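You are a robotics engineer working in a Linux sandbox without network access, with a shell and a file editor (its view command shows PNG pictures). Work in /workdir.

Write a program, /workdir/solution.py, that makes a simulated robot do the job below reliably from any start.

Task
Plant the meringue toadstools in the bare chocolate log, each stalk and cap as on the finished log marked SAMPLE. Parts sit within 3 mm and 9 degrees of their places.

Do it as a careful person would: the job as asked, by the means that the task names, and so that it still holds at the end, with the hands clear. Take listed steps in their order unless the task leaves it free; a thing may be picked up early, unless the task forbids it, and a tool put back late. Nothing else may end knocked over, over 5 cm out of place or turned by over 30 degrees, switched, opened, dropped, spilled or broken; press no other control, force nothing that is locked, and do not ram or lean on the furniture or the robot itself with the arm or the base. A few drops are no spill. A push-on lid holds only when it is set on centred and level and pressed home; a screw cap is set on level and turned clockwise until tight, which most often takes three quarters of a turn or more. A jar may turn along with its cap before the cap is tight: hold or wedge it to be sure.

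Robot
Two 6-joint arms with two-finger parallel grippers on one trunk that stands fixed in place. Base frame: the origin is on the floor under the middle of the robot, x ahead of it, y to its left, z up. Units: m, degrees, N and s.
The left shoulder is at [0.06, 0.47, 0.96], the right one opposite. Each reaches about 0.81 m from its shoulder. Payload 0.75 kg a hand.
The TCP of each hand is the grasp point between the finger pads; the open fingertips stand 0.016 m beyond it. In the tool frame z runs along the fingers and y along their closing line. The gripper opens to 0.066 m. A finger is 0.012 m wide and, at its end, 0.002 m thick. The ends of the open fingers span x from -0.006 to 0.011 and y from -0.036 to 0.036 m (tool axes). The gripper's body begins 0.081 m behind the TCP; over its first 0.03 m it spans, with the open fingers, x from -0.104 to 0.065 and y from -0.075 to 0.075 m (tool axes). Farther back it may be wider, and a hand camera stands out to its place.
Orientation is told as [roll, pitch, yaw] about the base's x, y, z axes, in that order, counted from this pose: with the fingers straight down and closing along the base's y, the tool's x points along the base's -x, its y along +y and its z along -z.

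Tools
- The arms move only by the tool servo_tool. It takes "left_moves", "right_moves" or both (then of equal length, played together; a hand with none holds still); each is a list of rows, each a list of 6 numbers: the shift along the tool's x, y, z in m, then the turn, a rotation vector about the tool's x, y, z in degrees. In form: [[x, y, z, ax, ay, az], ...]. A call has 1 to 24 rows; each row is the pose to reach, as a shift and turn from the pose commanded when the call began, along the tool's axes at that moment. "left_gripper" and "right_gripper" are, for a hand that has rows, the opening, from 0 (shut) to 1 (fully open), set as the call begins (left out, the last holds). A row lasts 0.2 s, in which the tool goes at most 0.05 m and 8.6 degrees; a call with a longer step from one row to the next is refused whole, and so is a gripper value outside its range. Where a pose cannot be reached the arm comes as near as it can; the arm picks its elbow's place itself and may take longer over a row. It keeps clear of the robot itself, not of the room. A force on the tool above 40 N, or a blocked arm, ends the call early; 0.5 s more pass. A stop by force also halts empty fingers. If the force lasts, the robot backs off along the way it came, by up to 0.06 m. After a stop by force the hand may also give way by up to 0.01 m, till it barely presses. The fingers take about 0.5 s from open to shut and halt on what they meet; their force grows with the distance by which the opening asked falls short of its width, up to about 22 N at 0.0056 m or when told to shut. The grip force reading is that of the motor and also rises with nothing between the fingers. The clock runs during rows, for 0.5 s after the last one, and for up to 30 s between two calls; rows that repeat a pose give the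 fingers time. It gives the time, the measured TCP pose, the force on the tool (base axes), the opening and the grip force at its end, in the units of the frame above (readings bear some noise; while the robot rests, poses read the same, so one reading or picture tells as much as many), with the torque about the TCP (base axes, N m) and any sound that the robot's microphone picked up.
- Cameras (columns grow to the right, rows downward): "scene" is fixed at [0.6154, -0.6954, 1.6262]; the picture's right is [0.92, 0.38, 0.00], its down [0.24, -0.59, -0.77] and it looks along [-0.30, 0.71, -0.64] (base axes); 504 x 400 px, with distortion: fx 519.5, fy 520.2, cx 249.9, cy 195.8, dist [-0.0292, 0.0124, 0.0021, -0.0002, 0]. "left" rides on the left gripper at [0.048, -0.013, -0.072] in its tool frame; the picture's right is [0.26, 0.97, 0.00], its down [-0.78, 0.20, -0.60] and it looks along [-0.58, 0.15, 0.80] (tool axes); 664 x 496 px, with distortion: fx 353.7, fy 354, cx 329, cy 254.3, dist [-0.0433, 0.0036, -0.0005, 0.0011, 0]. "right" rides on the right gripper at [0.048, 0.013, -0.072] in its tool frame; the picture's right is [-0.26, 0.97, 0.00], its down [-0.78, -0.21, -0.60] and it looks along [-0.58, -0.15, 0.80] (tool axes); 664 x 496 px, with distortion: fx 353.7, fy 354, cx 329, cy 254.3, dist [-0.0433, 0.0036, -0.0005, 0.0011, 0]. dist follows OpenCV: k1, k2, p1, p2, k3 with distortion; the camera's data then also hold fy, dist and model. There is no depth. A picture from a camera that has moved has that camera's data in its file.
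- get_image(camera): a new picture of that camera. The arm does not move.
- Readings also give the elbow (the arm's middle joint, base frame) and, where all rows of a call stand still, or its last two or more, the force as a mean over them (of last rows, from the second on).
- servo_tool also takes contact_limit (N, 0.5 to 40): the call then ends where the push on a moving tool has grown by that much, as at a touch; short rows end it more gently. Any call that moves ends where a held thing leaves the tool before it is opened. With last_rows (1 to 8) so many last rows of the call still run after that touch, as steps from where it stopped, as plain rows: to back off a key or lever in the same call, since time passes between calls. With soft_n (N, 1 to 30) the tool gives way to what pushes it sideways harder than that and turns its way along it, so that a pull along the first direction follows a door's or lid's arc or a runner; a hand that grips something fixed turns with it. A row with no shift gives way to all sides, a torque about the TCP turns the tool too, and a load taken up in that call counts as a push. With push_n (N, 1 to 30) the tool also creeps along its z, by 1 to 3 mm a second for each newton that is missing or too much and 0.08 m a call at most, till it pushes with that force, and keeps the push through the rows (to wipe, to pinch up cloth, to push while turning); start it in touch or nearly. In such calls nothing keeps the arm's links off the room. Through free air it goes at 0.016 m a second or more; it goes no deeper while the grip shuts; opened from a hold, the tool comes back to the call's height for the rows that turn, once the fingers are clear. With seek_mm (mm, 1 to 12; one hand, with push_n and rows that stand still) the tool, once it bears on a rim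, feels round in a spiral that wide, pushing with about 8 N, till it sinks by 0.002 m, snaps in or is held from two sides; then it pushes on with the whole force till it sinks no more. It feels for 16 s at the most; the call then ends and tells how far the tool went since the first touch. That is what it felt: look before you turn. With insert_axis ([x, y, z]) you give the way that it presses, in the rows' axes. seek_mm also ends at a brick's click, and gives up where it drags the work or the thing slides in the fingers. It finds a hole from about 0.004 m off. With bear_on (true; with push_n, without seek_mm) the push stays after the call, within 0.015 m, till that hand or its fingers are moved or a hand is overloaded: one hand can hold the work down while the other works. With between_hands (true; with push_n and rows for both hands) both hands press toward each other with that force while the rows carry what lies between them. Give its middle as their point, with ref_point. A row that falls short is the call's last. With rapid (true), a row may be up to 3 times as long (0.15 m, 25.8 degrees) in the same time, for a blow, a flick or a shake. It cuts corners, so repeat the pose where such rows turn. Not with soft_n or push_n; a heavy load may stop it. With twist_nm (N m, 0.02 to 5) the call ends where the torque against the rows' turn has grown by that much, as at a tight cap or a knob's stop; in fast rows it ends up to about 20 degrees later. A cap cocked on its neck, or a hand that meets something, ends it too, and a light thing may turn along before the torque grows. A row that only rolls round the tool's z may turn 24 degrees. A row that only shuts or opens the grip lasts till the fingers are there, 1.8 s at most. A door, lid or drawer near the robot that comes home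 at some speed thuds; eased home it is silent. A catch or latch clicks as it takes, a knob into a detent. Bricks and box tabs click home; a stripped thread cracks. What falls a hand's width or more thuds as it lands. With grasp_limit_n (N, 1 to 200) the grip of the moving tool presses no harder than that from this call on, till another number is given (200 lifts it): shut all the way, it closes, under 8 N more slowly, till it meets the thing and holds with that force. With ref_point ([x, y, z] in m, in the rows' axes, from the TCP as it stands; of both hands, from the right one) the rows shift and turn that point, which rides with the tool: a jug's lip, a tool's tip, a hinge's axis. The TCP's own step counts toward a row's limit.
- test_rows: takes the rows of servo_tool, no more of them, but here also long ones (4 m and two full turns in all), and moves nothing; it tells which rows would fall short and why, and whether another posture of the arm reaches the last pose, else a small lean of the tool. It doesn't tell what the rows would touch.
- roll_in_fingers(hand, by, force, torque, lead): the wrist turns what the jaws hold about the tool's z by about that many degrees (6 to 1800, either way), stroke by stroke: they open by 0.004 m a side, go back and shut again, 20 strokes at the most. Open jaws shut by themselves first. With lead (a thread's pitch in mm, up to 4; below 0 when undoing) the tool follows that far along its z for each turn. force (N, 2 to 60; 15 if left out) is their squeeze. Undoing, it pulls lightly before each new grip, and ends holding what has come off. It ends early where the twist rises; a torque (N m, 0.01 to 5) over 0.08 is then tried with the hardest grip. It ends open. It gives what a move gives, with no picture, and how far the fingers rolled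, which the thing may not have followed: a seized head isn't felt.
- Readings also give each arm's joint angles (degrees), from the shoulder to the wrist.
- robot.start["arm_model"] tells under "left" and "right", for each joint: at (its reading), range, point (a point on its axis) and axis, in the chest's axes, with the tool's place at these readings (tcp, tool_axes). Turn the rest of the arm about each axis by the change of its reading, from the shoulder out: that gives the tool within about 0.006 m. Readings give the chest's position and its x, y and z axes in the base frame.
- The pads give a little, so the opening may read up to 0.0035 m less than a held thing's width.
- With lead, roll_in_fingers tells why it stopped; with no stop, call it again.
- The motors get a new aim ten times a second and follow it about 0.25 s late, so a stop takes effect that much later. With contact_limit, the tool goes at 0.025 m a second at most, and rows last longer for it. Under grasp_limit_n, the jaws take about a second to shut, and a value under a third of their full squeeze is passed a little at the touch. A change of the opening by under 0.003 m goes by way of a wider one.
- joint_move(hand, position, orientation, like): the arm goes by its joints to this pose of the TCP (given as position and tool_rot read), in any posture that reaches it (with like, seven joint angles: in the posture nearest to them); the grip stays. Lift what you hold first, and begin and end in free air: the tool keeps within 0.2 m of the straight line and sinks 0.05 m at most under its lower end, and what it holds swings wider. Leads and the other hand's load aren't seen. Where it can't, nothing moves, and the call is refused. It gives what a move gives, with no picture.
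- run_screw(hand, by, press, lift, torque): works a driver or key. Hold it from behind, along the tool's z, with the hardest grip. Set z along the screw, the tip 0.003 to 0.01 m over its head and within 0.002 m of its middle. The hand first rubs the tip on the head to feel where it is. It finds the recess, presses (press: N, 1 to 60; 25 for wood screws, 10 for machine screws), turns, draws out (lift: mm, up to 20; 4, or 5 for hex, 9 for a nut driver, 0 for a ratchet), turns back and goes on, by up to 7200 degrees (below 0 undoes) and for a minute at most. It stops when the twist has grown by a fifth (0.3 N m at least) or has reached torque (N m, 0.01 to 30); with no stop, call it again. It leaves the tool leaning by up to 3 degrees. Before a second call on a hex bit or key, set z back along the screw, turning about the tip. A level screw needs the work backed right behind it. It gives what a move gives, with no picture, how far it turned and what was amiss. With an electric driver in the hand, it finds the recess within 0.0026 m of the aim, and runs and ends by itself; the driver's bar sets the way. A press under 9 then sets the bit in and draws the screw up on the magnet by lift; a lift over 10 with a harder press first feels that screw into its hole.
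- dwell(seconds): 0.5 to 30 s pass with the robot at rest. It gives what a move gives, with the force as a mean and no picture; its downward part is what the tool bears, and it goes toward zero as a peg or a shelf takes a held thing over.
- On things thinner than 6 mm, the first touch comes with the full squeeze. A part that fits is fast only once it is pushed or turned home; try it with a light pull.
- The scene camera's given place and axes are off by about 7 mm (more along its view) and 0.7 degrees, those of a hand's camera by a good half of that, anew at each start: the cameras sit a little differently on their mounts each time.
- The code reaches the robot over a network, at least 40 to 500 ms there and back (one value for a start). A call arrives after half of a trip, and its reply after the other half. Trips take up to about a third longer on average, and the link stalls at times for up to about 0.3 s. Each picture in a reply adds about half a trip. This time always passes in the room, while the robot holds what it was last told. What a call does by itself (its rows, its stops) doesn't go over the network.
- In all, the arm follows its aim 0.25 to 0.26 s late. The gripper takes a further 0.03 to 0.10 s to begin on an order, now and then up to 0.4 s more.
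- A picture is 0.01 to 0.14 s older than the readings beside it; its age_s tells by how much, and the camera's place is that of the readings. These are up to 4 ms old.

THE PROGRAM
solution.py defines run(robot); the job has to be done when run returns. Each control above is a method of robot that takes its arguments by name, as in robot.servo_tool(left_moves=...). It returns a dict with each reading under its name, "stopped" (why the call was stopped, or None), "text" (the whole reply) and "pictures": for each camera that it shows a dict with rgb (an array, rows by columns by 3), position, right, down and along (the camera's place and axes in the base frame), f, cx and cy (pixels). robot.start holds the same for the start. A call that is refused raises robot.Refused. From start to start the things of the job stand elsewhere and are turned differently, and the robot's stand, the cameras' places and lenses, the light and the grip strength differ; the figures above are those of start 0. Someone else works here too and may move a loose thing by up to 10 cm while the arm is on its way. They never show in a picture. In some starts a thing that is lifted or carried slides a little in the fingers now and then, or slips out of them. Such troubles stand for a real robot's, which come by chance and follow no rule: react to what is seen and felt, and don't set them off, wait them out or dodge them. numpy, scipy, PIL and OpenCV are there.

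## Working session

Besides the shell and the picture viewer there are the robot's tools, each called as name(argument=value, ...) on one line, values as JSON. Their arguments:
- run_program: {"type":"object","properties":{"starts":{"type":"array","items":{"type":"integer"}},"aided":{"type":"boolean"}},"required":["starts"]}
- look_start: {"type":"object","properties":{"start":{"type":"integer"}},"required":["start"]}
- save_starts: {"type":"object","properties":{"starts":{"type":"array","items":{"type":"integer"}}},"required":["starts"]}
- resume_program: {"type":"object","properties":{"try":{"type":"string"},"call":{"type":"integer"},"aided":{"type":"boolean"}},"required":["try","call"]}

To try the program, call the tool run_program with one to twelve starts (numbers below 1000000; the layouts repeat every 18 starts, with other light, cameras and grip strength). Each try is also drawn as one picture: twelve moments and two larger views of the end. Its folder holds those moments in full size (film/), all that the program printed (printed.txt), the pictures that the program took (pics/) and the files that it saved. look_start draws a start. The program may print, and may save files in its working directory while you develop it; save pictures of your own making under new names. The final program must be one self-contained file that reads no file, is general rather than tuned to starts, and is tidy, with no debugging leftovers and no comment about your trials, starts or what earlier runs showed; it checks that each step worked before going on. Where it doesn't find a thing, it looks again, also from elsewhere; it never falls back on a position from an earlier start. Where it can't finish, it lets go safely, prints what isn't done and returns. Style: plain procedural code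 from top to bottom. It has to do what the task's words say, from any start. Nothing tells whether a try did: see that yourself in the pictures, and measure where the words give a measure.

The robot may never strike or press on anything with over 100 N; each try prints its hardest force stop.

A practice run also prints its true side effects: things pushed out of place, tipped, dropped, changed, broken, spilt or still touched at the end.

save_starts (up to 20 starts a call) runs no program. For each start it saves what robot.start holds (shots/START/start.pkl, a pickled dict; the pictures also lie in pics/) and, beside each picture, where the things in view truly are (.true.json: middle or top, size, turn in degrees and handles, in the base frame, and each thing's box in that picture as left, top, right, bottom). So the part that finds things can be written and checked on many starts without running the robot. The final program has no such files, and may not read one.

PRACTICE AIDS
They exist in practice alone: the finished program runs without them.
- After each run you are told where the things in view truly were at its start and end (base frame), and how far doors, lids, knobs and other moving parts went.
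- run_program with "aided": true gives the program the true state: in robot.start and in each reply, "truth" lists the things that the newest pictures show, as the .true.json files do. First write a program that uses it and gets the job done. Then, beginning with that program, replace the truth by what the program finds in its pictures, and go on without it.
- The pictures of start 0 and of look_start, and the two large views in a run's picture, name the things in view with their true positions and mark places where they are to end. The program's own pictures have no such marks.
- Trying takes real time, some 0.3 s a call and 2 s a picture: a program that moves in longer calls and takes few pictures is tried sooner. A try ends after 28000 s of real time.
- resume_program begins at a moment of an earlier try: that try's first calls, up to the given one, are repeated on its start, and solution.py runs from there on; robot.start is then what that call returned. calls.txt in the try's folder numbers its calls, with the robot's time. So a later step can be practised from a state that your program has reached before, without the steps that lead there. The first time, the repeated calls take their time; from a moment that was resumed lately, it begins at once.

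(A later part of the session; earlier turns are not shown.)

```bash
cd /workdir; cat parts/30_cam.py parts/35_finger.py parts/40_calib.py parts/42_shapes.py
```

```text
# ---------------------------------------------------------------- pictures

def given_camera(picture):
    axes = np.c_[picture["right"], picture["down"], picture["along"]]
    return pose(Rotation.from_matrix(axes).as_matrix(), picture["position"])


def take_view(robot, arm):
    picture = robot.get_image(camera=arm["hand"])["pictures"][arm["hand"]]
    q = joints_for(arm, given_camera(picture) @ inverse(arm["mount"]), arm["q"], calibrated=False)
    q = arm["q"] if q is None else q
    return {"arm": arm, "q": q, "camera": true_camera(arm, q), "opening": arm["opening"], "rgb": picture["rgb"],
            "focal": np.array([picture["f"], picture["fy"]]), "centre": np.array([picture["cx"], picture["cy"]]),
            "dist": np.array(picture["dist"], float)}


def project(view, points):
    local = apply(inverse(view["camera"]), points)
    return distorted(view, local[..., :2] / np.maximum(local[..., 2:], 1e-3))


def distorted(view, flat):
    x, y = np.moveaxis(flat, -1, 0)
    k1, k2, p1, p2, k3 = view["dist"]
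    r = np.minimum(x * x + y * y, 3.0)
    gain = 1 + r * (k1 + r * (k2 + r * k3))
    bent = np.stack([x * gain + 2 * p1 * x * y + p2 * (r + 2 * x * x),
                     y * gain + p1 * (r + 2 * y * y) + 2 * p2 * x * y], -1)
    return bent * view["focal"] + view["centre"]


def rays(view, pixels):
    """Directions in the camera's axes, scaled to z = 1."""
    bent = (np.asarray(pixels, float).reshape(-1, 1, 2) - view["centre"]) / view["focal"]
    flat = cv2.undistortPoints(bent, np.eye(3), view["dist"]).reshape(-1, 2)
    return np.c_[flat, np.ones(len(flat))]


def on_plane(view, pixels, height):
    ways = rays(view, pixels) @ view["camera"][:3, :3].T
    eye = view["camera"][:3, 3]
    return eye + ways * (height - eye[2]) / np.minimum(ways[:, 2:], -1e-3)


def sample(image, pixels, outside=0):
    grid = np.clip(pixels, -1e4, 1e4).astype(np.float32).reshape(-1, pixels.shape[-2], 2)
    values = cv2.remap(image, grid, None, cv2.INTER_LINEAR, borderValue=(outside,) * 3)
    return values.reshape(pixels.shape[:-1] + image.shape[2:])


# ---------------------------------------------------------------- outlines

def flattened(view, points):
    local = apply(inverse(view["camera"]), points)
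    return (local[:, :2] / np.maximum(local[:, 2:], 0.004)).astype(np.float32)


def silhouette(view, solids, margin=0):
    """Mask of convex solids, each given by its corners, grown by a margin in pixels."""
    mask = np.zeros(view["rgb"].shape[:2], np.uint8)
    for corners in solids:
        if apply(inverse(view["camera"]), corners)[:, 2].max() < 0.01:
            continue
        hull = cv2.convexHull(flattened(view, corners))[:, 0]
        rim = hull[:, None] + np.linspace(0, 1, 12)[:, None] * (np.roll(hull, -1, 0) - hull)[:, None]
        rim = [np.int32(np.clip(distorted(view, rim.reshape(-1, 2)), -2e4, 2e4) * 8)]
        cv2.fillPoly(mask, rim, 1, shift=3)
        if margin:
            cv2.polylines(mask, rim, True, 1, 2 * margin, shift=3)
    return mask


def outline(view, solids, count, cover=()):
    """Points along the joint outline of convex solids, with outward normals square to the line of sight."""
    flats = [flattened(view, corners) for corners in (*solids, *cover)]
    orders = [cv2.convexHull(flat, returnPoints=False)[:, 0] for flat in flats]
    hulls = [flat[order] for flat, order in zip(flats, orders)]
    spacing = sum(cv2.arcLength(hull, True) for hull in hulls[:len(solids)]) / count + 1e-6
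    points, normals = [], []
    for k, corners in enumerate(solids):
        ring, flat = corners[np.r_[orders[k], orders[k][0]]], np.r_[hulls[k], hulls[k][:1]]
        way = np.r_[0, np.cumsum(length(np.diff(flat, axis=0)))]
        place = np.interp(np.arange(spacing / 2, way[-1], spacing), way, np.arange(len(way)))
        side = np.minimum(place.astype(int), len(ring) - 2)
        along = ring[side + 1] - ring[side]
        spots = ring[side] + (place - side)[:, None] * along
        seen = flattened(view, spots)
        free = np.ones(len(spots), bool)
        for hull in hulls[:k] + hulls[k + 1:]:
            sides, offsets = unit(np.roll(hull, -1, 0) - hull), seen[:, None] - hull
            free &= (sides[:, 0] * offsets[..., 1] - sides[:, 1] * offsets[..., 0]).min(1) < -0.002
        points.append(spots[free])
        normals.append(unit(np.cross(along, spots - view["camera"][:3, 3]))[free])
    return np.vstack(points), np.vstack(normals)


def scan(view, image, points, normals, reach):
    """Profiles of an image across an outline, two samples a pixel; also a pixel's size at each point."""
    size = length(points - view["camera"][:3, 3]) / view["focal"][0]
    steps = np.arange(-2 * reach, 2 * reach + 1) / 2
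    pixels = project(view, points[:, None] + (size[:, None] * steps)[..., None] * normals[:, None])
    return sample(image, pixels, np.nan), size


def strongest(strength):
    """Where along each profile the strength peaks, in pixels from the middle, and how high."""
    strength = np.nan_to_num(strength)
    rows, best = np.arange(len(strength)), strength[:, 1:-1].argmax(1) + 1
    before, peak, after = strength[rows, best - 1], strength[rows, best], strength[rows, best + 1]
    between = np.clip(0.5 * (after - before) / np.maximum(2 * peak - before - after, 1e-9), -0.5, 0.5)
    return (best + between - (strength.shape[1] - 1) / 2) / 2, peak


def fit_edges(views, edges, guess, spread, reaches, begin=None):
    """Move a model from the guess, or from begin, until its outline lies on the pictures' edges.

    edges(view, pose, reach) gives points, normals, the edges' offsets in pixels, their weights and a pixel's size.
    spread is the guess's uncertainty. Blur may swell the whole outline a little, which is the seventh unknown.
    Returns the pose and the share of the outline that fits.
    """
    estimate, firmness = guess if begin is None else begin, np.eye(7) / 0.7 ** 2
    firmness[:6, :6] = np.linalg.inv(spread) if spread.ndim == 2 else np.diag(spread ** -2.0)
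    for reach in reaches:
        points, normals, offsets, weights, size = map(np.concatenate, zip(*[edges(v, estimate, reach) for v in views]))
        slope = np.c_[normals, np.cross(points - estimate[:3, 3], normals), size] / size[:, None]
        moved, step = np.r_[gap(guess, estimate), 0], np.zeros(7)
        for scale in np.geomspace(reach / 2, max(0.6, reach / 6), 4):
            trust = weights / (1 + ((offsets - slope @ step) / scale) ** 2) ** 2 / (1.5 * scale) ** 2
            step = np.linalg.solve(slope.T @ (slope * trust[:, None]) + firmness, slope.T @ (trust * offsets) - firmness @ moved)
        estimate = nudged(estimate, step)
    fitting = weights * (np.abs(offsets - slope @ step) < 1.3)
    return estimate, fitting.sum() / max(len(fitting), 10)


# ---------------------------------------------------------------- fingers

# A finger's wedge and its root in the tool frame (mm), y counted outward from half the opening.
FINGER = [np.array([(8.3, 0, 16), (8.3, 2.3, 16), (-1.4, 0, 15.9), (-1.4, 2.3, 15.9),
                    (19.4, 5.2, -38.4), (19.4, 25, -38.4), (-21.4, 5.4, -40), (-21.4, 25, -40)]) / 1000,
          np.array([(x, y, z) for x, z in ((19.4, -38.4), (25.5, -44), (27.5, -50), (26.5, -58), (21, -75), (-27, -75), (-21.4, -40))
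                    for y in (1.3 - z / 10, 25.5)]) / 1000]


def fingers(tool, opening):
    """Both wedges, then both roots."""
    return [apply(tool, (piece + [0, opening / 2, 0]) * [1, side, 1]) for piece in FINGER for side in (1, -1)]


def finger_mask(view, margin):
    tool = view["camera"] @ view["arm"]["tool_in_camera"]
    return silhouette(view, fingers(tool, view["opening"]), margin)


def calibrate_fingers(arm, views):
    """Find the open fingers in the hand's own pictures, which tells how the camera sits on its mount."""
    view = dict(views[0], camera=np.eye(4))
    grey = np.mean([v["rgb"].mean(2) for v in views], 0).astype(np.float32)
    grey /= np.median(grey)

    def rim(tool):
        pieces = fingers(tool, view["opening"])
        points, normals = outline(view, pieces[:2], 300, pieces[2:])
        near = apply(inverse(tool), points)[:, 2] > -0.025
        return points[near], normals[near]

    def edges(_, tool, reach):
        points, normals = rim(tool)
        profile, size = scan(view, grey, points, normals, reach)
        offsets, peak = strongest(ndimage.gaussian_filter1d(profile, 1.5, order=1))
        return points, normals, offsets, np.clip(peak / 0.03, 0, 1), size

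    points, normals = rim(arm["tool_in_camera"])
    shifts = np.mgrid[-12:13:1.5, -12:13:1.5, -18:19:2.0].reshape(3, -1).T / 1000
    outside, inside = (sample(grey, project(view, points + shifts[:, None] + d * normals), 0.5) for d in (0.0015, -0.0015))
    guess = shifted(arm["tool_in_camera"], shifts[np.clip(outside - inside, -0.3, 0.3).sum(1).argmax()])
    arm["tool_in_camera"], share = fit_edges([view], edges, guess, np.r_[[0.003] * 3, [0.004] * 3], (8, 4, 3))
    arm["errors"][6:12] = gap(np.eye(4), inverse(arm["tool_in_camera"] @ arm["mount"]))
    return share > 0.6


# ---------------------------------------------------------------- self-calibration

ERROR_SPREAD = np.r_[np.radians([0.7, 0.7, 0.7, 2.5, 2.5, 2.5]), [0.001] * 3, np.radians([0.3] * 3), np.radians([1.5] * 2)]
VIEW_SPREAD = np.r_[[0.0004] * 3, np.radians([0.05] * 3)]


def features(view):
    if "features" not in view:
        green = view["rgb"][..., 1] / np.percentile(view["rgb"][..., 1], 98)
        grey = np.clip(235 * green ** 0.6, 0, 255).astype(np.uint8)
        free = 1 - finger_mask(view, margin=8)
        spots, words = cv2.SIFT_create(2000, contrastThreshold=0.012).detectAndCompute(grey, free)
        pixels = np.array([s.pt for s in spots]) - 0.25
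        view["features"] = rays(view, pixels), np.sqrt(words / words.sum(1, keepdims=True))
    return view["features"]


def matches(a, b):
    (rays_a, words_a), (rays_b, words_b) = features(a), features(b)
    likeness = words_a @ words_b.T
    rows, best, back = np.arange(len(words_a)), likeness.argmax(1), likeness.argmax(0)
    first = 1 - likeness[rows, best]
    likeness[rows, best] = 0
    keep = (first < 0.64 * (1 - likeness.max(1))) & (back[best] == rows)
    i, j = rows[keep], best[keep]
    if len(i) >= 20:
        fits = cv2.findEssentialMat(rays_a[i, :2], rays_b[j, :2], np.eye(3), cv2.RANSAC, 0.999, 0.003, 300)[1]
        if fits is not None and fits.sum() >= 15:
            return i[fits[:, 0] > 0], j[fits[:, 0] > 0]
    return i[:0], j[:0]


def tracks(views):
    """Sightings of common points: which view, which point, and the ray."""
    firsts = np.cumsum([0] + [len(features(v)[0]) for v in views])
    links = [np.zeros((0, 2), int)]
    for a, view in enumerate(views):
        for b in range(a):
            if view["camera"][:3, 2] @ views[b]["camera"][:3, 2] > 0.3:
                i, j = matches(view, views[b])
                links.append(np.c_[i + firsts[a], j + firsts[b]])
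    links = np.vstack(links)
    graph = sparse.coo_matrix((np.ones(len(links)), links.T), shape=(firsts[-1],) * 2)
    label = connected_components(graph, directed=False)[1]
    seer = np.repeat(np.arange(len(views)), np.diff(firsts))
    seers = np.bincount(np.unique(np.c_[label, seer], axis=0)[:, 0])
    keep = ((seers >= 2) & (seers >= 0.75 * np.bincount(label)))[label]
    return seer[keep], np.unique(label[keep], return_inverse=True)[1], np.vstack([features(v)[0] for v in views])[keep]


def block_rows(blocks, columns, width):
    """Sparse matrix whose k-th pair of rows holds blocks[k] in block column columns[k]."""
    shape = (2 * len(blocks), width * blocks.shape[2])
    return sparse.bsr_matrix((blocks, columns, np.arange(len(blocks) + 1)), shape=shape).tocsr()


def calibrate(arms, views):
    """Bundle adjustment of both arms' errors on the views; returns the points that were seen well."""
    seer, point, ray = tracks(views)
    count, points_count = len(views), point.max() + 1
    cameras = np.array([v["camera"] for v in views])
    ways = unit(np.einsum("nij,nj->ni", cameras[seer, :3, :3], ray))
    ranges = np.where(ways[:, 2] < -0.15, 0.28 / np.maximum(-ways[:, 2], 0.15), 1.5)
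    points = np.zeros((points_count, 3))
    np.add.at(points, point, cameras[seer, :3, 3] + ranges[:, None] * ways)
    points /= np.bincount(point)[:, None]

    coupling = np.c_[np.zeros((6 * count, 28)), np.eye(6 * count)]
    for k, view in enumerate(views):
        arm, first = view["arm"], 14 * HANDS.index(view["arm"]["hand"])
        here = true_camera(arm, view["q"])
        for e, change in enumerate(np.eye(14) * 1e-4):
            coupling[6 * k:6 * k + 6, first + e] = gap(here, true_camera(arm, view["q"], arm["errors"] + change)) / 1e-4
    stiffness = 1 / np.r_[ERROR_SPREAD, ERROR_SPREAD, np.tile(VIEW_SPREAD, count)] ** 2
    state = expected = np.r_[arms["left"]["errors"], arms["right"]["errors"], np.zeros(6 * count)]

    for stage, scale in enumerate([30] * 4 + [12] * 4 + [5] * 4 + [2] * 4 + [0.8] * 8):
        for k, hand in enumerate(HANDS):
            arms[hand]["errors"] = state[14 * k:14 * k + 14].copy()
        for view, offset in zip(views, state[28:].reshape(-1, 6)):
            view["camera"] = nudged(true_camera(view["arm"], view["q"]), offset)
        cameras = np.array([v["camera"] for v in views])[seer]
        reach = points[point] - cameras[:, :3, 3]
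        local = np.einsum("nji,nj->ni", cameras[:, :3, :3], reach)
        depth = np.maximum(local[:, 2:], 0.03)
        focal = views[0]["focal"][0]
        miss = focal * (local[:, :2] / depth - ray[:, :2])
        weight = (local[:, 2] > 0.03) / np.hypot(1, length(miss) / scale) / max(0.5, scale / 3)
        slope = np.concatenate([np.broadcast_to(np.eye(2), (len(ray), 2, 2)), -(local[:, :2] / depth)[..., None]], 2)
        by_point = (focal * weight / depth[:, 0])[:, None, None] * slope @ cameras[:, :3, :3].transpose(0, 2, 1)
        by_camera = block_rows(np.concatenate([-by_point, by_point @ cross_matrix(reach)], 2), seer, count)
        normal = np.zeros((points_count, 3, 3))
        np.add.at(normal, point, by_point.transpose(0, 2, 1) @ by_point)
        spread = np.linalg.inv(normal + np.eye(3) * (10 + 1e-6 * np.trace(normal, axis1=1, axis2=2))[:, None, None])
        solve_points = sparse.bsr_matrix((spread, np.arange(points_count), np.arange(points_count + 1))).tocsr()
        by_point = block_rows(by_point, point, points_count)
        residual, mixed = (miss * weight[:, None]).ravel(), by_camera.T @ by_point
        reduced = (by_camera.T @ by_camera - mixed @ solve_points @ mixed.T).toarray()
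        pull = by_camera.T @ residual - mixed @ (solve_points @ (by_point.T @ residual))
        step = -np.linalg.solve(coupling.T @ reduced @ coupling + np.diag(stiffness),
                                coupling.T @ pull + stiffness * (state - expected))
        state = state + step
        points -= (solve_points @ (by_point.T @ residual + mixed.T @ (coupling @ step))).reshape(-1, 3)

    good = length(miss) < 1.2
    print("calibration: %.0f%% of %d sightings fit, views off the model by %.1f mm"
          % (100 * good.mean(), len(good), 1000 * length(state[28:].reshape(-1, 6)[:, :3]).mean()))
    sure = (np.bincount(point, good) >= 3) & (np.trace(spread, axis1=1, axis2=2) < 0.004 ** 2)
    return points[sure]


# ---------------------------------------------------------------- shapes

STALKS = {"short": 0.036, "tall": 0.050}                        # heights
CAPS = {"yellow": 0.0176, "brown": 0.0196, "red": 0.0216}       # radii
CAP_HEIGHT, STALK_RADIUS = 0.0185, 0.009


def lathe(profile):
    angles = np.linspace(0, 2 * np.pi, 28, endpoint=False)
    return np.array([(r * np.cos(a), r * np.sin(a), z) for r, z in profile for a in angles]) / 1000


def stalk_shape(h):
    return [lathe([(7.7, 0), (9, 1.4), (9, 12), (8.4, h / 2), (6.8, h - 12), (5.2, h - 9.8)]),
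            lathe([(5.2, h - 10), (5.2, h - 3), (3, h)])]


def cap_shape(r):
    return [lathe([(r - 1.5, 0.3), (r, 2)] + [(r * np.cos(a), 7.5 + 11 * np.sin(a)) for a in np.linspace(0, 1.45, 8)])]


# Convex pieces of each kind of part, standing on the origin with z up.
SHAPES = {kind: stalk_shape(1000 * h) for kind, h in STALKS.items()} | {kind: cap_shape(1000 * r) for kind, r in CAPS.items()}
```

```bash
cd /workdir; cat parts/45_tones.py parts/50_logs.py parts/55_parts.py
```

```text
# ---------------------------------------------------------------- colours

def raw_tones(view):
    """Red and blue against green, and green itself, as logarithms; NaN on the fingers."""
    red, green, blue = cv2.split(np.log(cv2.GaussianBlur(view["rgb"].astype(np.float32), (0, 0), 0.8) + 2))
    result = cv2.merge([red - green, blue - green, green])
    result[finger_mask(view, margin=3) > 0] = np.nan
    return result


def learn_wood(arm, views):
    """The table fills most of what the survey shows; its hue is this camera's reference for all colours."""
    seen = np.vstack([raw_tones(view)[:200:4, ::4].reshape(-1, 3) for view in views])
    seen = seen[np.isfinite(seen[:, 0])]
    arm["wood"] = np.median(seen[seen[:, 2] > np.median(seen[:, 2]) - 0.3], 0)
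    for _ in range(5):
        arm["wood"] = np.median(seen[length((seen - arm["wood"])[:, :2]) < 0.05], 0)


def tones(view):
    """Redness, blueness and brightness compared with the table's wood."""
    if "tones" not in view:
        result = raw_tones(view) - view["arm"]["wood"]
        upper = result[:300:4, ::4].reshape(-1, 3)
        wood = upper[(length(upper[:, :2]) < 0.035) & (upper[:, 2] > -0.5), 2]
        result[..., 2] -= np.percentile(wood, 65) if len(wood) > 200 else 0.1
        view["tones"] = result
    return view["tones"]


def ramp(value, zero, one):
    return np.clip((value - zero) / (one - zero), 0, 1)


def likeness(view, stuff):
    """How much each pixel looks like that stuff, from 0 to 1."""
    stuff = "meringue" if stuff in STALKS else stuff
    if stuff not in view:
        red, blue, light = cv2.split(tones(view))
        if stuff == "pale":
            result = ramp(blue, 0.02, 0.07) * ramp(red, -0.01, -0.045) * ramp(light, -0.7, -0.4)
        elif stuff == "meringue":
            cool = ramp(blue - 0.07 * np.maximum(light, 0), 0.122, 0.147)
            result = likeness(view, "pale") * (1 - (0.3 + 0.55 * view.get("marble", 0)) * cool)
        elif stuff == "red":
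            result = ramp(red, 0.22, 0.5) * ramp(blue, -0.15, -0.03)
        elif stuff == "brown":
            result = ramp(red, 0.12, 0.23) * ramp(red, 0.5, 0.4) * ramp(blue, -0.04, -0.16) * ramp(light, -1.2, -0.9)
        elif stuff == "yellow":
            result = ramp(blue, -0.12, -0.4) * ramp(red, 0.22, 0.14) * ramp(red, -0.12, -0.04)
        elif stuff == "moss":
            result = ramp(red, 0.05, -0.25) * ramp(blue, 0.0, -0.2)
        elif stuff == "wood":
            result = ramp(np.hypot(red, blue), 0.08, 0.04) * ramp(light, -0.6, -0.4)
        else:
            result = ramp(light, -0.25, -0.6)
        if stuff in CAPS:
            flecks = cv2.getStructuringElement(cv2.MORPH_ELLIPSE, (7, 7))
            result = np.where(np.isnan(result), np.nan, cv2.morphologyEx(np.nan_to_num(result), cv2.MORPH_CLOSE, flecks))
        view[stuff] = result.astype(np.float32)
    return view[stuff]


def edges_across(view, points, normals, reach, stuff=None):
    """The sharpest changes of colour across an outline, as fit_edges needs them; best with that stuff inside only."""
    if "plain" not in view:
        view["plain"] = np.where(np.isnan(tones(view)), np.nan, view["rgb"]).astype(np.float32)
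    colours, size = scan(view, view["plain"], points, normals, reach)
    slope = ndimage.gaussian_filter1d(colours, 1.5, axis=1, order=1) / (colours.mean(2, keepdims=True) / 2 + 70)
    strength = ((slope ** 2).sum(2) + 24 * slope.var(2)) ** 0.25 * np.exp(-0.3 * np.linspace(-1, 1, slope.shape[1]) ** 2)
    if stuff:
        aside = 2.5 * size[:, None] * normals
        inner = scan(view, likeness(view, "pale" if stuff in STALKS else stuff), points - aside, normals, reach)[0]
        outer = scan(view, likeness(view, stuff), points + aside, normals, reach)[0]
        strength *= (0.1 + inner) * (1 - 0.7 * np.nan_to_num(outer))
    offsets, peak = strongest(strength)
    seen = np.isfinite(strength[:, strength.shape[1] // 2])
    return points[seen], normals[seen], offsets[seen], ramp(peak, 0.04, 0.13)[seen], size[seen]


def from_above(views, stuff, grid, farthest=0.45):
    """What each view shows of that stuff at the grid's points; NaN where it does not see them."""
    layers = [sample(likeness(view, stuff), project(view, grid), np.nan) for view in views]
    return np.array([np.where(length(grid - view["camera"][:3, 3]) < farthest, layer, np.nan)
                     for view, layer in zip(views, layers)])


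def mean_seen(values, axis=0, damping=0.01):
    return np.nansum(values, axis) / (np.isfinite(values).sum(axis) + damping)


# ---------------------------------------------------------------- logs and board

PLATE, BOARD, LOG = (0.28, 0.11, 0.003), (0.36, 0.125, 0.008), (0.25, 0.076, 0.035)
HOLES = np.array([(0.096 - 0.048 * k, 0.008 * (-1) ** k, LOG[2]) for k in range(5)])
HOLE_RADIUS, HOLE_DEPTH, SOCKET_DEPTH = 0.01025, 0.013, 0.008
CELL = 0.004
TABLE = np.stack(np.meshgrid(np.arange(0.16, 0.78, CELL), np.arange(-0.62, 0.74, CELL), [0.0], indexing="ij"), -1)[:, :, 0]


def block(size, where):
    corners = np.mgrid[-1:2:2, -1:2:2, 0:3:2].reshape(3, -1).T * size / 2
    return apply(where, corners)


def upright(place, yaw=0.0):
    return pose(turn([0, 0, yaw]), place)


def table_level(points):
    """A first idea of the table's height: most of the well-seen points lie on or just above it."""
    heights = points[(points[:, 0] > 0.25) & (points[:, 0] < 0.7), 2]
    return np.percentile(heights, 15) - 0.005


def find_slabs(views, stuff, size, level, count):
    """Rough poses of the flat rectangles of that stuff that lie on the table."""
    inner = mean_seen(from_above(views, stuff, TABLE + level * UP))
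    outer = mean_seen(from_above(views, "wood", TABLE + level * UP))
    offsets = np.stack(np.meshgrid(*[np.arange(-55, 56) * CELL] * 2, indexing="ij"), -1)
    yaws, scores = np.radians(np.arange(0, 180, 3)), []
    for yaw in yaws:
        beyond = (np.abs(offsets @ turn([0, 0, yaw])[:2, :2]) - np.array(size[:2]) / 2).max(2)
        inside, ring = 1.0 * (beyond < 0), 1.0 * (beyond >= 0) * (beyond < 0.016)
        scores.append(cv2.filter2D(inner - outer, -1, inside / inside.sum(), borderType=cv2.BORDER_CONSTANT)
                      + cv2.filter2D(outer - inner, -1, ring / ring.sum(), borderType=cv2.BORDER_CONSTANT))
    best, score, found = np.argmax(scores, 0), np.max(scores, 0), []
    while len(found) < count and score.max() > 0.8:
        cell = np.unravel_index(score.argmax(), score.shape)
        found.append(upright(TABLE[cell] + level * UP, yaws[best[cell]]))
        score[(np.abs(apply(inverse(found[-1]), TABLE)[..., :2]) < 0.8 * np.array(size[:2])).all(2)] = 0
    return found


def fit_slab(views, stuff, size, guess, load=None):
    def edges(view, where, reach):
        cover = [block(load, where)] if load else []
        return edges_across(view, *outline(view, [block(size, where)], 120, cover), reach, stuff)

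    near = [view for view in views if length(view["camera"][:3, 3] - guess[:3, 3]) < 0.5]
    return fit_edges(near, edges, guess, np.r_[[0.005] * 3, 0.002, 0.002, 0.05], (16, 10, 6, 4, 3))[0]


def facing(views, log):
    """The log's pose or its half turn, whichever has the holes where the pictures show them."""
    disc = np.array([(r * np.cos(a), r * np.sin(a), 0) for r in (0.003, 0.007) for a in np.arange(8) * np.pi / 4])
    options = [log, log @ upright([0, 0, 0], np.pi)]
    light = [np.nanmean([sample(tones(view)[..., 2].copy(), project(view, apply(option, HOLES[:, None] + disc)), np.nan)
                         for view in views if (view["camera"][2, 3] - log[2, 3]) > 0.5 * length(view["camera"][:3, 3] - log[:3, 3])])
             for option in options]
    return options[np.argmin(light)]


def rim_edges(view, log, holes, reach):
    angles = np.linspace(0, 2 * np.pi, 28, endpoint=False)
    spokes = np.c_[np.cos(angles), np.sin(angles), 0 * angles]
    points = apply(log, (HOLES[holes][:, None] + HOLE_RADIUS * spokes).reshape(-1, 3))
    along = np.tile(np.cross(spokes, UP), (len(holes), 1)) @ log[:3, :3].T
    return edges_across(view, points, unit(np.cross(along, points - view["camera"][:3, 3])), reach)


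def fit_log(views, guess, holes, spread):
    """The log's pose from its plate's outline and the rims of these empty holes."""
    def edges(view, where, reach):
        found = [edges_across(view, *outline(view, [block(PLATE, where)], 150, [block(LOG, where)]), reach, "dark")]
        if holes:
            found.append(rim_edges(view, where, holes, min(reach, 5)))
        return [np.concatenate(column) for column in zip(*found)]

    return fit_edges(views, edges, guess, spread, (14, 8, 5, 3))[0]


# ---------------------------------------------------------------- parts

def solids(kind, where, sunk=0.0):
    """The part's convex pieces, without so much of its foot as is sunk in a hole."""
    return [apply(where, np.maximum(piece, [-1, -1, sunk])) for piece in SHAPES[kind]]


def middle(kind, where):
    return apply(where, UP * STALKS.get(kind, CAP_HEIGHT) / 2)


def seeing(views, place, count=5):
    """The nearest views that show the place clear of the fingers."""
    clear = [view for view in views if length(view["camera"][:3, 3] - place) < 0.5
             and np.isfinite(sample(tones(view), project(view, place[None]), np.nan)).all()]
    return sorted(clear, key=lambda view: length(view["camera"][:3, 3] - place))[:count]


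def shift_grid(reach, step, heights=(0.0,)):
    steps = np.arange(-round(reach / step), round(reach / step) + 1) * step
    return np.stack(np.meshgrid(steps, steps, heights), -1).reshape(-1, 3)


def best_match(views, kind, guess, shifts=np.zeros((1, 3)), sunk=0.0, band=0.0025):
    """The shift of the guess whose outline best parts the part's colour from its surroundings: contrast and pose."""
    contrasts = [np.zeros((len(shifts), 0))]
    for view in views:
        points, normals = outline(view, solids(kind, guess, sunk), 30)
        if len(points):
            deep, inner, outer = (sample(likeness(view, kind), project(view, points + shifts[:, None] + d * normals), np.nan)
                                  for d in (-0.005, -0.002, band))
            contrasts.append((deep + inner) / 2 - outer)
    score = mean_seen(np.hstack(contrasts), 1, damping=8)
    return score.max(), shifted(guess, shifts[score.argmax()])


def fit_part(views, kind, guess, spread, sunk=0.0):
    def edges(view, where, reach):
        return edges_across(view, *outline(view, solids(kind, where, sunk), 80), reach, kind)

    nearest = min(length(view["camera"][:3, 3] - guess[:3, 3]) for view in views)
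    return fit_edges(views, edges, guess, spread, (int(np.clip(1.5 / nearest, 6, 14)), 6, 4, 3))


def refit(views, kind, guess, reach, spread, sunk=0.0):
    """A part's pose within reach of the guess, and a score: a part that is truly there gets about 1.3 to 2."""
    contrast, where = best_match(views, kind, guess, shift_grid(reach, 0.002), sunk)
    if contrast < 0.15:
        return guess, 0.0
    where, share = fit_part(views, kind, where, spread, sunk)
    return where, share + best_match(views, kind, where, sunk=sunk)[0]


def lying(kind, spot, yaw):
    """A stalk's pose on its side, its middle over the spot."""
    where = pose(turn([0, 0, yaw]) @ turn([0, np.radians(92), 0]))
    return shifted(where, spot + 0.0084 * UP - middle(kind, where))


def part_at(job, views, kind, spot):
    """The best fit of that kind of part resting near the spot."""
    heights = np.unique(np.round(surface(job, spot + shift_grid(0.016, 0.016)) - spot[2], 3))
    guesses = [upright(spot)] + [lying(kind, spot, yaw) for yaw in np.radians(np.arange(0, 360, 15)) if kind in STALKS]
    rough = [best_match(views, kind, guess, shift_grid(0.012, 0.004, heights), band=0.0035) for guess in guesses]
    fits = [loose_part(job, kind, guesses[0], 0.0)]
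    for _, guess in sorted(rough, key=lambda match: -match[0])[:4]:
        guess = best_match(views, kind, guess, shift_grid(0.006, 0.002, (-0.002, 0, 0.002)))[1]
        fits.append(loose_part(job, kind, *refit(views, kind, guess, 0, np.r_[0.004, 0.004, 0.003, [0.15] * 3])))
    return max((part for part in fits if -0.008 < part["float"] < 0.005), key=lambda part: part["score"], default=fits[0])


def loose_part(job, kind, where, score):
    """A part's record. 'float' is how far it seems to hover over what it rests on."""
    if lean(where) < 7:
        where = shifted(upright(middle(kind, where)), -middle(kind, np.eye(4)))
    return {"kind": kind, "pose": where, "score": score, "float": room(job, np.vstack(solids(kind, where)))[0].min()}


def find_parts(job, views, kinds, area, least_views):
    """Parts of these kinds (the stalks, or one colour of cap) in that area of the table that aren't known yet."""
    ground = TABLE + surface(job, TABLE)[..., None] * UP
    layer = mean_seen(from_above(views, kinds[0], ground + 0.012 * UP), damping=0.4)
    blobs = ndimage.gaussian_filter(layer, 1) - ndimage.gaussian_filter(layer, 7)
    peaks = np.argwhere((blobs == ndimage.maximum_filter(blobs, 5)) & (blobs > 0.17) & area)
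    known, found = standing(job), []
    for cell in sorted(map(tuple, peaks), key=lambda cell: -blobs[cell])[:24]:
        centre = ground[cell] + 0.012 * UP
        near = seeing(views, centre, 4)
        if len(near) >= least_views and all(distance_to(part, centre) > 0.004 for part in known + found):
            best = max((part_at(job, near, kind, ground[cell]) for kind in kinds), key=lambda part: part["score"])
            if best["score"] > 1.25 and all(distance_to(part, middle(best["kind"], best["pose"])) > 0.003 for part in known + found):
                found.append(best)
    return found


def distance_to(part, points):
    """About how far the points lie outside the part."""
    kind, local = part["kind"], apply(inverse(part["pose"]), points)
    height, side, along = STALKS.get(kind, CAP_HEIGHT), length(local[..., :2]), local[..., 2]
    if kind in STALKS:
        side = side - np.interp(along, [0.012, height - 0.012, height], [STALK_RADIUS, 0.0075, 0.005])
    else:
        side = side - CAPS[kind] * np.interp(along, [0.008, 0.013, height], [1, 0.9, 0.45])
    return box_distance(np.stack([side, np.abs(along - height / 2) - height / 2], -1))


def box_distance(beyond):
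    return length(np.maximum(beyond, 0)) + np.minimum(np.moveaxis(beyond, -1, 0).copy().max(0), 0)


def seat(log, hole, stalk=None):
    """Where a stalk stands in that hole or, given that stalk's kind, where the cap sits on it."""
    rise = STALKS[stalk] - SOCKET_DEPTH if stalk else 0
    return pose(place=apply(log, HOLES[hole] + (rise - HOLE_DEPTH) * UP))


def toadstool(log, slot):
    """The slot's stalk and cap as they are meant to be on that log."""
    return [{"kind": slot["stalk"], "pose": seat(log, slot["hole"])},
            {"kind": slot["cap"], "pose": seat(log, slot["hole"], slot["stalk"])}]


def read_toadstools(views, log):
    """For each hole of the log the stalk and cap that the pictures show best: contrast, stalk, cap."""
    return [max((best_match(seeing(views, middle(cap, where), 6), cap, where, shift_grid(0.002, 0.002))[0], stalk, cap)
                for stalk in STALKS for cap in CAPS for where in [seat(log, hole, stalk)])
            for hole in range(len(HOLES))]
```

```bash
cd /workdir; cat parts/60_plan.py parts/70_survey.py
```

```text
# ---------------------------------------------------------------- room for the hand

def lattice(low, high, step):
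    axes = [np.linspace(a, b, int((b - a) / step) + 2) for a, b in zip(low, high)]
    return np.stack(np.meshgrid(*axes), -1).reshape(-1, 3)


# Points all over the gripper's rail, its two camera housings and the wrist, and over one finger.
BODY = np.vstack([lattice((-0.027, -0.076, -0.106), (0.024, 0.076, -0.08), 0.018),
                  lattice((0.04, -0.024, -0.092), (0.066, 0.024, -0.068), 0.016),
                  lattice((-0.105, -0.028, -0.135), (-0.05, 0.028, -0.098), 0.02),
                  lattice((-0.035, -0.028, -0.22), (0.028, 0.028, -0.115), 0.03)])
FINGER_POINTS = np.vstack([FINGER[0][:4] + s * (FINGER[0][4:] - FINGER[0][:4]) for s in np.linspace(0, 1, 10) ** 1.3] + [FINGER[1]])


def hand_points(opening):
    finger = FINGER_POINTS + [0, opening / 2, 0]
    return np.vstack([finger, finger * [1, -1, 1], BODY])


def slabs(job):
    return [(size, job[log]) for log in ("log", "sample") for size in (PLATE, LOG)] + [(BOARD, board) for board in job["boards"]]


def standing(job):
    """Everything small that the hand could knock over."""
    on_logs = [toadstool(job["sample"], slot) + toadstool(job["log"], slot)[:slot["planted"]] for slot in job["slots"]]
    return sum(on_logs, job["parts"])


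def beyond_edge(size, where, points):
    """How far the points lie outside a slab, seen from above."""
    return box_distance(np.abs(apply(inverse(where), points * [1, 1, 0] + where[2, 3] * UP)[..., :2]) - np.array(size[:2]) / 2)


def surface(job, points):
    """The height of the table, the board or a log under each point."""
    return np.max([np.where(beyond_edge(size, where, points) < 0, where[2, 3] + size[2], job["level"]) for size, where in slabs(job)], 0)


def room(job, points, skip=None):
    """The points' distances from the table, board and logs, and from the small things on them, up to 3 cm."""
    firm, frail = np.minimum(points[..., 2] - job["level"], 0.03), np.full(points.shape[:-1], 0.03)
    for size, where in slabs(job):
        low = points[..., 2] < where[2, 3] + size[2] + 0.03
        beyond = np.abs(apply(inverse(where), points[low]) - size[2] / 2 * UP) - np.array(size) / 2
        firm[low] = np.minimum(firm[low], box_distance(beyond))
    for part in standing(job):
        near = length(points - part["pose"][:3, 3]) < STALKS.get(part["kind"], 0.025) + 0.03
        if part is not skip and near.any():
            frail[near] = np.minimum(frail[near], distance_to(part, points[near]))
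    return firm, frail


def table_cells(points):
    cells = np.round((points[..., :2] - TABLE[0, 0, :2]) / CELL).astype(int)
    return tuple(np.moveaxis(np.clip(cells, 0, np.array(TABLE.shape[:2]) - 1), -1, 0))


def free_spots(job, skip=None):
    """Well-spread places on the table or the board where a part can be set down, the roomiest first."""
    spots = TABLE[job["level ground"]]
    spots[:, 2] = surface(job, spots)
    space = np.min([beyond_edge(PLATE, job[log], spots) for log in ("log", "sample")], 0) + 0.015
    for part in job["parts"]:
        if part is not skip:
            space = np.minimum(space, length((spots - middle(part["kind"], part["pose"]))[:, :2]))
    chosen = []
    while len(chosen) < 20 and space.max(initial=0) > 0.05:
        chosen.append(spots[space.argmax()])
        space[length(spots - chosen[-1]) < 0.05] = 0
    return chosen


# ---------------------------------------------------------------- choosing grips

HEADINGS = np.array([upright([0, 0, 0], a) for a in np.radians(np.arange(0, 360, 10))])
LOWEST_TIP = {"short": 0.015, "tall": 0.02} | dict.fromkeys(CAPS, 0.0022)      # over the part's base
PAD = np.array([0.0032, 0, 0.016])                                             # middle of the fingertips
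RELEASE_PLAY = 0.008
EXTRA_MOVE = 4                  # costs are in points; an easy move has about one
EASE = 0.002                    # by how much a move under way may cut into the margins that it was planned with


def side_grip(kind, tilt, depth, cost):
    """A grip across the part: the fingers tilted from its axis and reaching past that by the depth."""
    axes, pad = hand_axes(0, tilt), PAD - depth * UP
    lowest = ((FINGER[0][:4] - pad) @ axes[2]).min()
    return {"pose": pose(axes, UP * (LOWEST_TIP[kind] - lowest) - axes @ pad), "width": 2 * CAPS.get(kind, STALK_RADIUS), "cost": cost}


def end_grip(kind, side):
    """A grip on both ends of a stalk."""
    axes = np.c_[[0, side, 0], side * UP, [1, 0, 0]]
    return {"pose": pose(axes, middle(kind, np.eye(4)) - axes @ (PAD - 0.004 * UP)), "width": STALKS[kind], "cost": 4}


def grips_for(part):
    """Grips that suit the way the part rests; each one's pose is the tool's in the part's frame."""
    kind = part["kind"]
    if kind in STALKS and lean(part["pose"]) > 45:
        tilts = (-50, -45, -40, -35, 45, 50, 55, 60, *range(70, 131, 10), *range(-130, -69, 10))
        return [side_grip(kind, tilt, 0.0038, 0.5) for tilt in tilts] + [end_grip(kind, side) for side in (1, -1)]
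    return [side_grip(kind, tilt, 0.002 if kind in CAPS else 0.007, ((tilt - 15) / 35) ** 2) for tilt in range(0, 61, 5)]


def squared(where):
    """The same part's pose, turned about its axis so that its y axis is level."""
    axis = where[:3, 2]
    level = unit(np.cross(UP, axis)) if abs(axis[2]) < 0.999 else unit(np.cross(axis, [1, 0, 0]))
    return pose(np.c_[np.cross(level, axis), level, axis], where[:3, 3])


def tool_options(job, arm, where, grips, ease):
    """For each grip on a part at that pose, the tool poses all round it and how hard they are for the arm."""
    tools = (squared(where) @ HEADINGS @ np.array(grips)[:, None]).reshape(-1, 4, 4)
    raised = tools + np.outer([0, 0, 0.025, 0], [0, 0, 0, 1])
    lowest = (tools[:, 2, :3] @ BODY.T).min(1) + tools[:, 2, 3]
    usable = (stretch(arm, raised) < STRETCH - 0.004 + 3 * ease) & (tools[:, 2, 2] < -0.35) & (lowest > job["level"] + 0.004)
    cost = np.full(len(tools), np.inf)
    if usable.any():
        q, allowed = rough_posture(arm, tools[usable])
        effort = (4 * ramp(stretch(arm, raised[usable]), 0.55, STRETCH) ** 2 + (q[:, 3] / 1.5) ** 2 + (q[:, 5] / 2) ** 2
                  + ramp(q[:, 4], 0.6, 0.3))
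        cost[usable] = np.where(allowed & rough_posture(arm, raised[usable])[1], effort, np.inf)
    return list(zip(tools.reshape(len(grips), -1, 4, 4), cost.reshape(len(grips), -1)))


def best_tool(job, tools, cost, opening, ease, skip=None, seen_high=0.0):
    """The easiest of these tool poses that has room, also on the way down to it: its cost and the pose, or None."""
    hand = hand_points(opening)
    doubt = np.interp(hand[:, 2], [-0.08, 0.016], [0.005, 0])
    best = (np.inf, None)
    for k in np.argsort(cost):
        if not cost[k] < best[0]:
            break
        points = apply(tools[k], hand) + (np.array([0, 0.012, 0.025]) - seen_high)[:, None, None] * UP
        if (points[0, :, 2] - doubt).min() > job["level"] - ease:
            firm, frail = (distance - doubt for distance in room(job, points, skip))
            if firm.min() > 0.0008 - ease / 2 and frail.min() > 0.002 - ease:
                crowding = (4 * np.exp(-frail.min() / 0.005) + 2 * np.exp(-firm[:, hand[:, 2] < -0.02].min() / 0.005)
                            + 3 * job["clutter"][table_cells(points[0, -len(BODY):])].any())
                best = min(best, (cost[k] + crowding, tools[k]), key=lambda option: option[0])
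    return best


def leaving(job, arm, where, ease):
    """The easiest tool pose that has the held part at that pose: its cost and the pose, or None."""
    options = tool_options(job, arm, where, [inverse(arm["load"]["pose"])], ease)[0]
    return best_tool(job, *options, arm["load"]["width"] + RELEASE_PLAY, ease)


def cheapest(plans):
    return min(filter(None, plans), key=lambda plan: plan["cost"], default=None)


def plan_move(job, part, goal, ease, skip, limit=np.inf):
    """The easiest way for one hand to take the part to the goal, or None if there is none under the limit."""
    grips, options, best = grips_for(part), [], None
    for arm in job["arms"].values():
        failures = job["failures"].count((arm["hand"], part["kind"]))
        ends = [tool_options(job, arm, where, [grip["pose"] for grip in grips], ease) for where in (part["pose"], goal["pose"])]
        for grip, takes, gives in zip(grips, *ends):
            cost = grip["cost"] + failures * job["chance"].uniform(0, 3)
            options.append((cost + takes[1].min() + gives[1].min(), cost, arm, grip, takes, gives))
    for least, cost, arm, grip, takes, gives in sorted(options, key=lambda option: option[0]):
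        if not least < limit:
            break
        cost += best_tool(job, *gives, grip["width"] + RELEASE_PLAY, ease, skip)[0]
        for play, pinch in ((0.014, 0), (0.008, 1)):
            if cost + pinch + takes[1].min() < limit:
                opening = grip["width"] + play
                taking, tool = best_tool(job, *takes, opening, ease, skip, np.clip(part["float"], -0.002, 0.002))
                if cost + pinch + taking < limit:
                    limit = cost + pinch + taking
                    best = {"cost": limit, "part": part, "goal": goal, "arm": arm, "grip": grip, "tool": tool,
                            "opening": opening, "ease": ease}
    return best


def slot_goal(job, slot, kind):
    """A goal tells where a part is let go, and from how much higher it has to be lowered straight."""
    part = toadstool(job["log"], slot)[kind in CAPS]
    return {"pose": shifted(part["pose"], 0.0015 * UP), "depth": (SOCKET_DEPTH if kind in CAPS else HOLE_DEPTH) - 0.0015, "slot": slot}


def spot_goal(where):
    return {"pose": where, "depth": 0.0, "slot": None}


def plan_relay(job, part, goal, ease, limit):
    """A move to a free spot from which the part is easier to take on: upright if possible, else laid another way."""
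    spots, fallen, best = free_spots(job, part), part["kind"] in STALKS and lean(part["pose"]) > 45, None
    stages = [(upright(spot), goal, EXTRA_MOVE, 8 if fallen else np.inf) for spot in spots]
    if fallen:
        stages += [(lying(part["kind"], spot, yaw), spot_goal(upright(spot)), 3 * EXTRA_MOVE, np.inf)
                   for yaw in np.radians(np.arange(0, 360, 45)) for spot in spots]
    for rest, onward, extra, stranded in stages:
        first = limit > extra + 2 and plan_move(job, part, spot_goal(rest), ease, part, limit - extra)
        if first:
            then = plan_move(job, dict(part, pose=rest, float=0), onward, ease, part, limit - extra - first["cost"])
            cost = first["cost"] + extra + (then["cost"] if then else stranded)
            if cost < limit:
                best, limit = dict(first, cost=cost), cost - 0.5
    return best


def wanted(job):
    """The parts still to be planted: rank, slot and kind. Low things come first, as they stand in nobody's way."""
    return [(2 * step + (slot["stalk"] == "tall"), slot, kind) for slot in job["slots"]
            for step, kind in enumerate((slot["stalk"], slot["cap"])) if step >= slot["planted"]]


def pairings(job, kind, ease):
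    """Which loose part of that kind best goes to which slot: rank, part, goal and the plan of a direct move."""
    needs = [(rank, slot_goal(job, slot, kind)) for rank, slot, other in wanted(job) if other == kind]
    parts = [part for part in job["parts"] if part["kind"] == kind]
    plans = [[plan_move(job, part, goal, ease, part) for _, goal in needs] for part in parts]
    costs = [[(min(plan["cost"], 11) if plan else 12) + 100 * max(0, 1.45 - part["score"]) for plan in row]
             for row, part in zip(plans, parts)]
    return [(needs[n][0], parts[p], needs[n][1], plans[p][n])
            for p, n in zip(*linear_sum_assignment(np.reshape(costs, (len(parts), len(needs)))))]


def next_plan(job):
    """The next move toward the finished log, with narrower margins where there is no other way; or None."""
    for ease in (0, EASE, 2 * EASE):
        for rank in sorted({rank for rank, _, _ in wanted(job)}):
            kinds = sorted({kind for other, _, kind in wanted(job) if other == rank})
            pairs = [pair[1:] for kind in kinds for pair in pairings(job, kind, ease)
                     if pair[0] == rank and pair[2]["slot"]["planted"] == rank // 2]
            best = cheapest(plan for _, _, plan in pairs)
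            if best is None or best["cost"] > 2 * EXTRA_MOVE:
                for part, goal, _ in pairs:
                    best = plan_relay(job, part, goal, ease, best["cost"] if best else np.inf) or best
            if best:
                return best
    return None


# ---------------------------------------------------------------- survey

# For the left hand, mirrored for the right: x, y, z, heading, tilt.
SURVEY = np.array([(0.26, 0.44, 1.16, 10, -8), (0.42, 0.44, 1.13, 0, 0), (0.40, 0.38, 1.14, -85, 0), (0.44, 0.28, 1.09, -10, 22),
                   (0.42, 0.20, 1.12, -35, 5), (0.34, 0.18, 1.12, 45, 0), (0.25, 0.16, 1.15, 0, -5), (0.30, 0.08, 1.08, -50, 22),
                   (0.40, 0.12, 1.12, -85, 15), (0.47, 0.12, 1.08, -40, 36)])
VARIATIONS = np.array([(0, 0, 0, 0, 0), (-0.02, 0.02, 0, 18, -4), (0.01, -0.02, 0, -18, 4)])
PARKING = (0.27, 0.52, 1.17, 0, 0)


def station(arm, x, y, z, heading, tilt):
    side = np.sign(arm["shoulder"][1])
    return within_reach(arm, pose(hand_axes(side * heading, tilt), [x, side * y, z]))


def sweep(robot, arm, goal):
    return follow(robot, arm, sweep_to(arm, arm["q"], posture_for(arm, goal)))


def survey(job):
    """Pictures of the whole table by one hand after the other, each time from somewhat different places."""
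    robot, views = job["robot"], []
    for arm in job["arms"].values():
        for place in SURVEY + VARIATIONS[job["surveys"] % len(VARIATIONS)]:
            sweep(robot, arm, station(arm, *place))
            views.append(take_view(robot, arm))
        sweep(robot, arm, station(arm, *PARKING))
    job["surveys"] += 1
    return views
```

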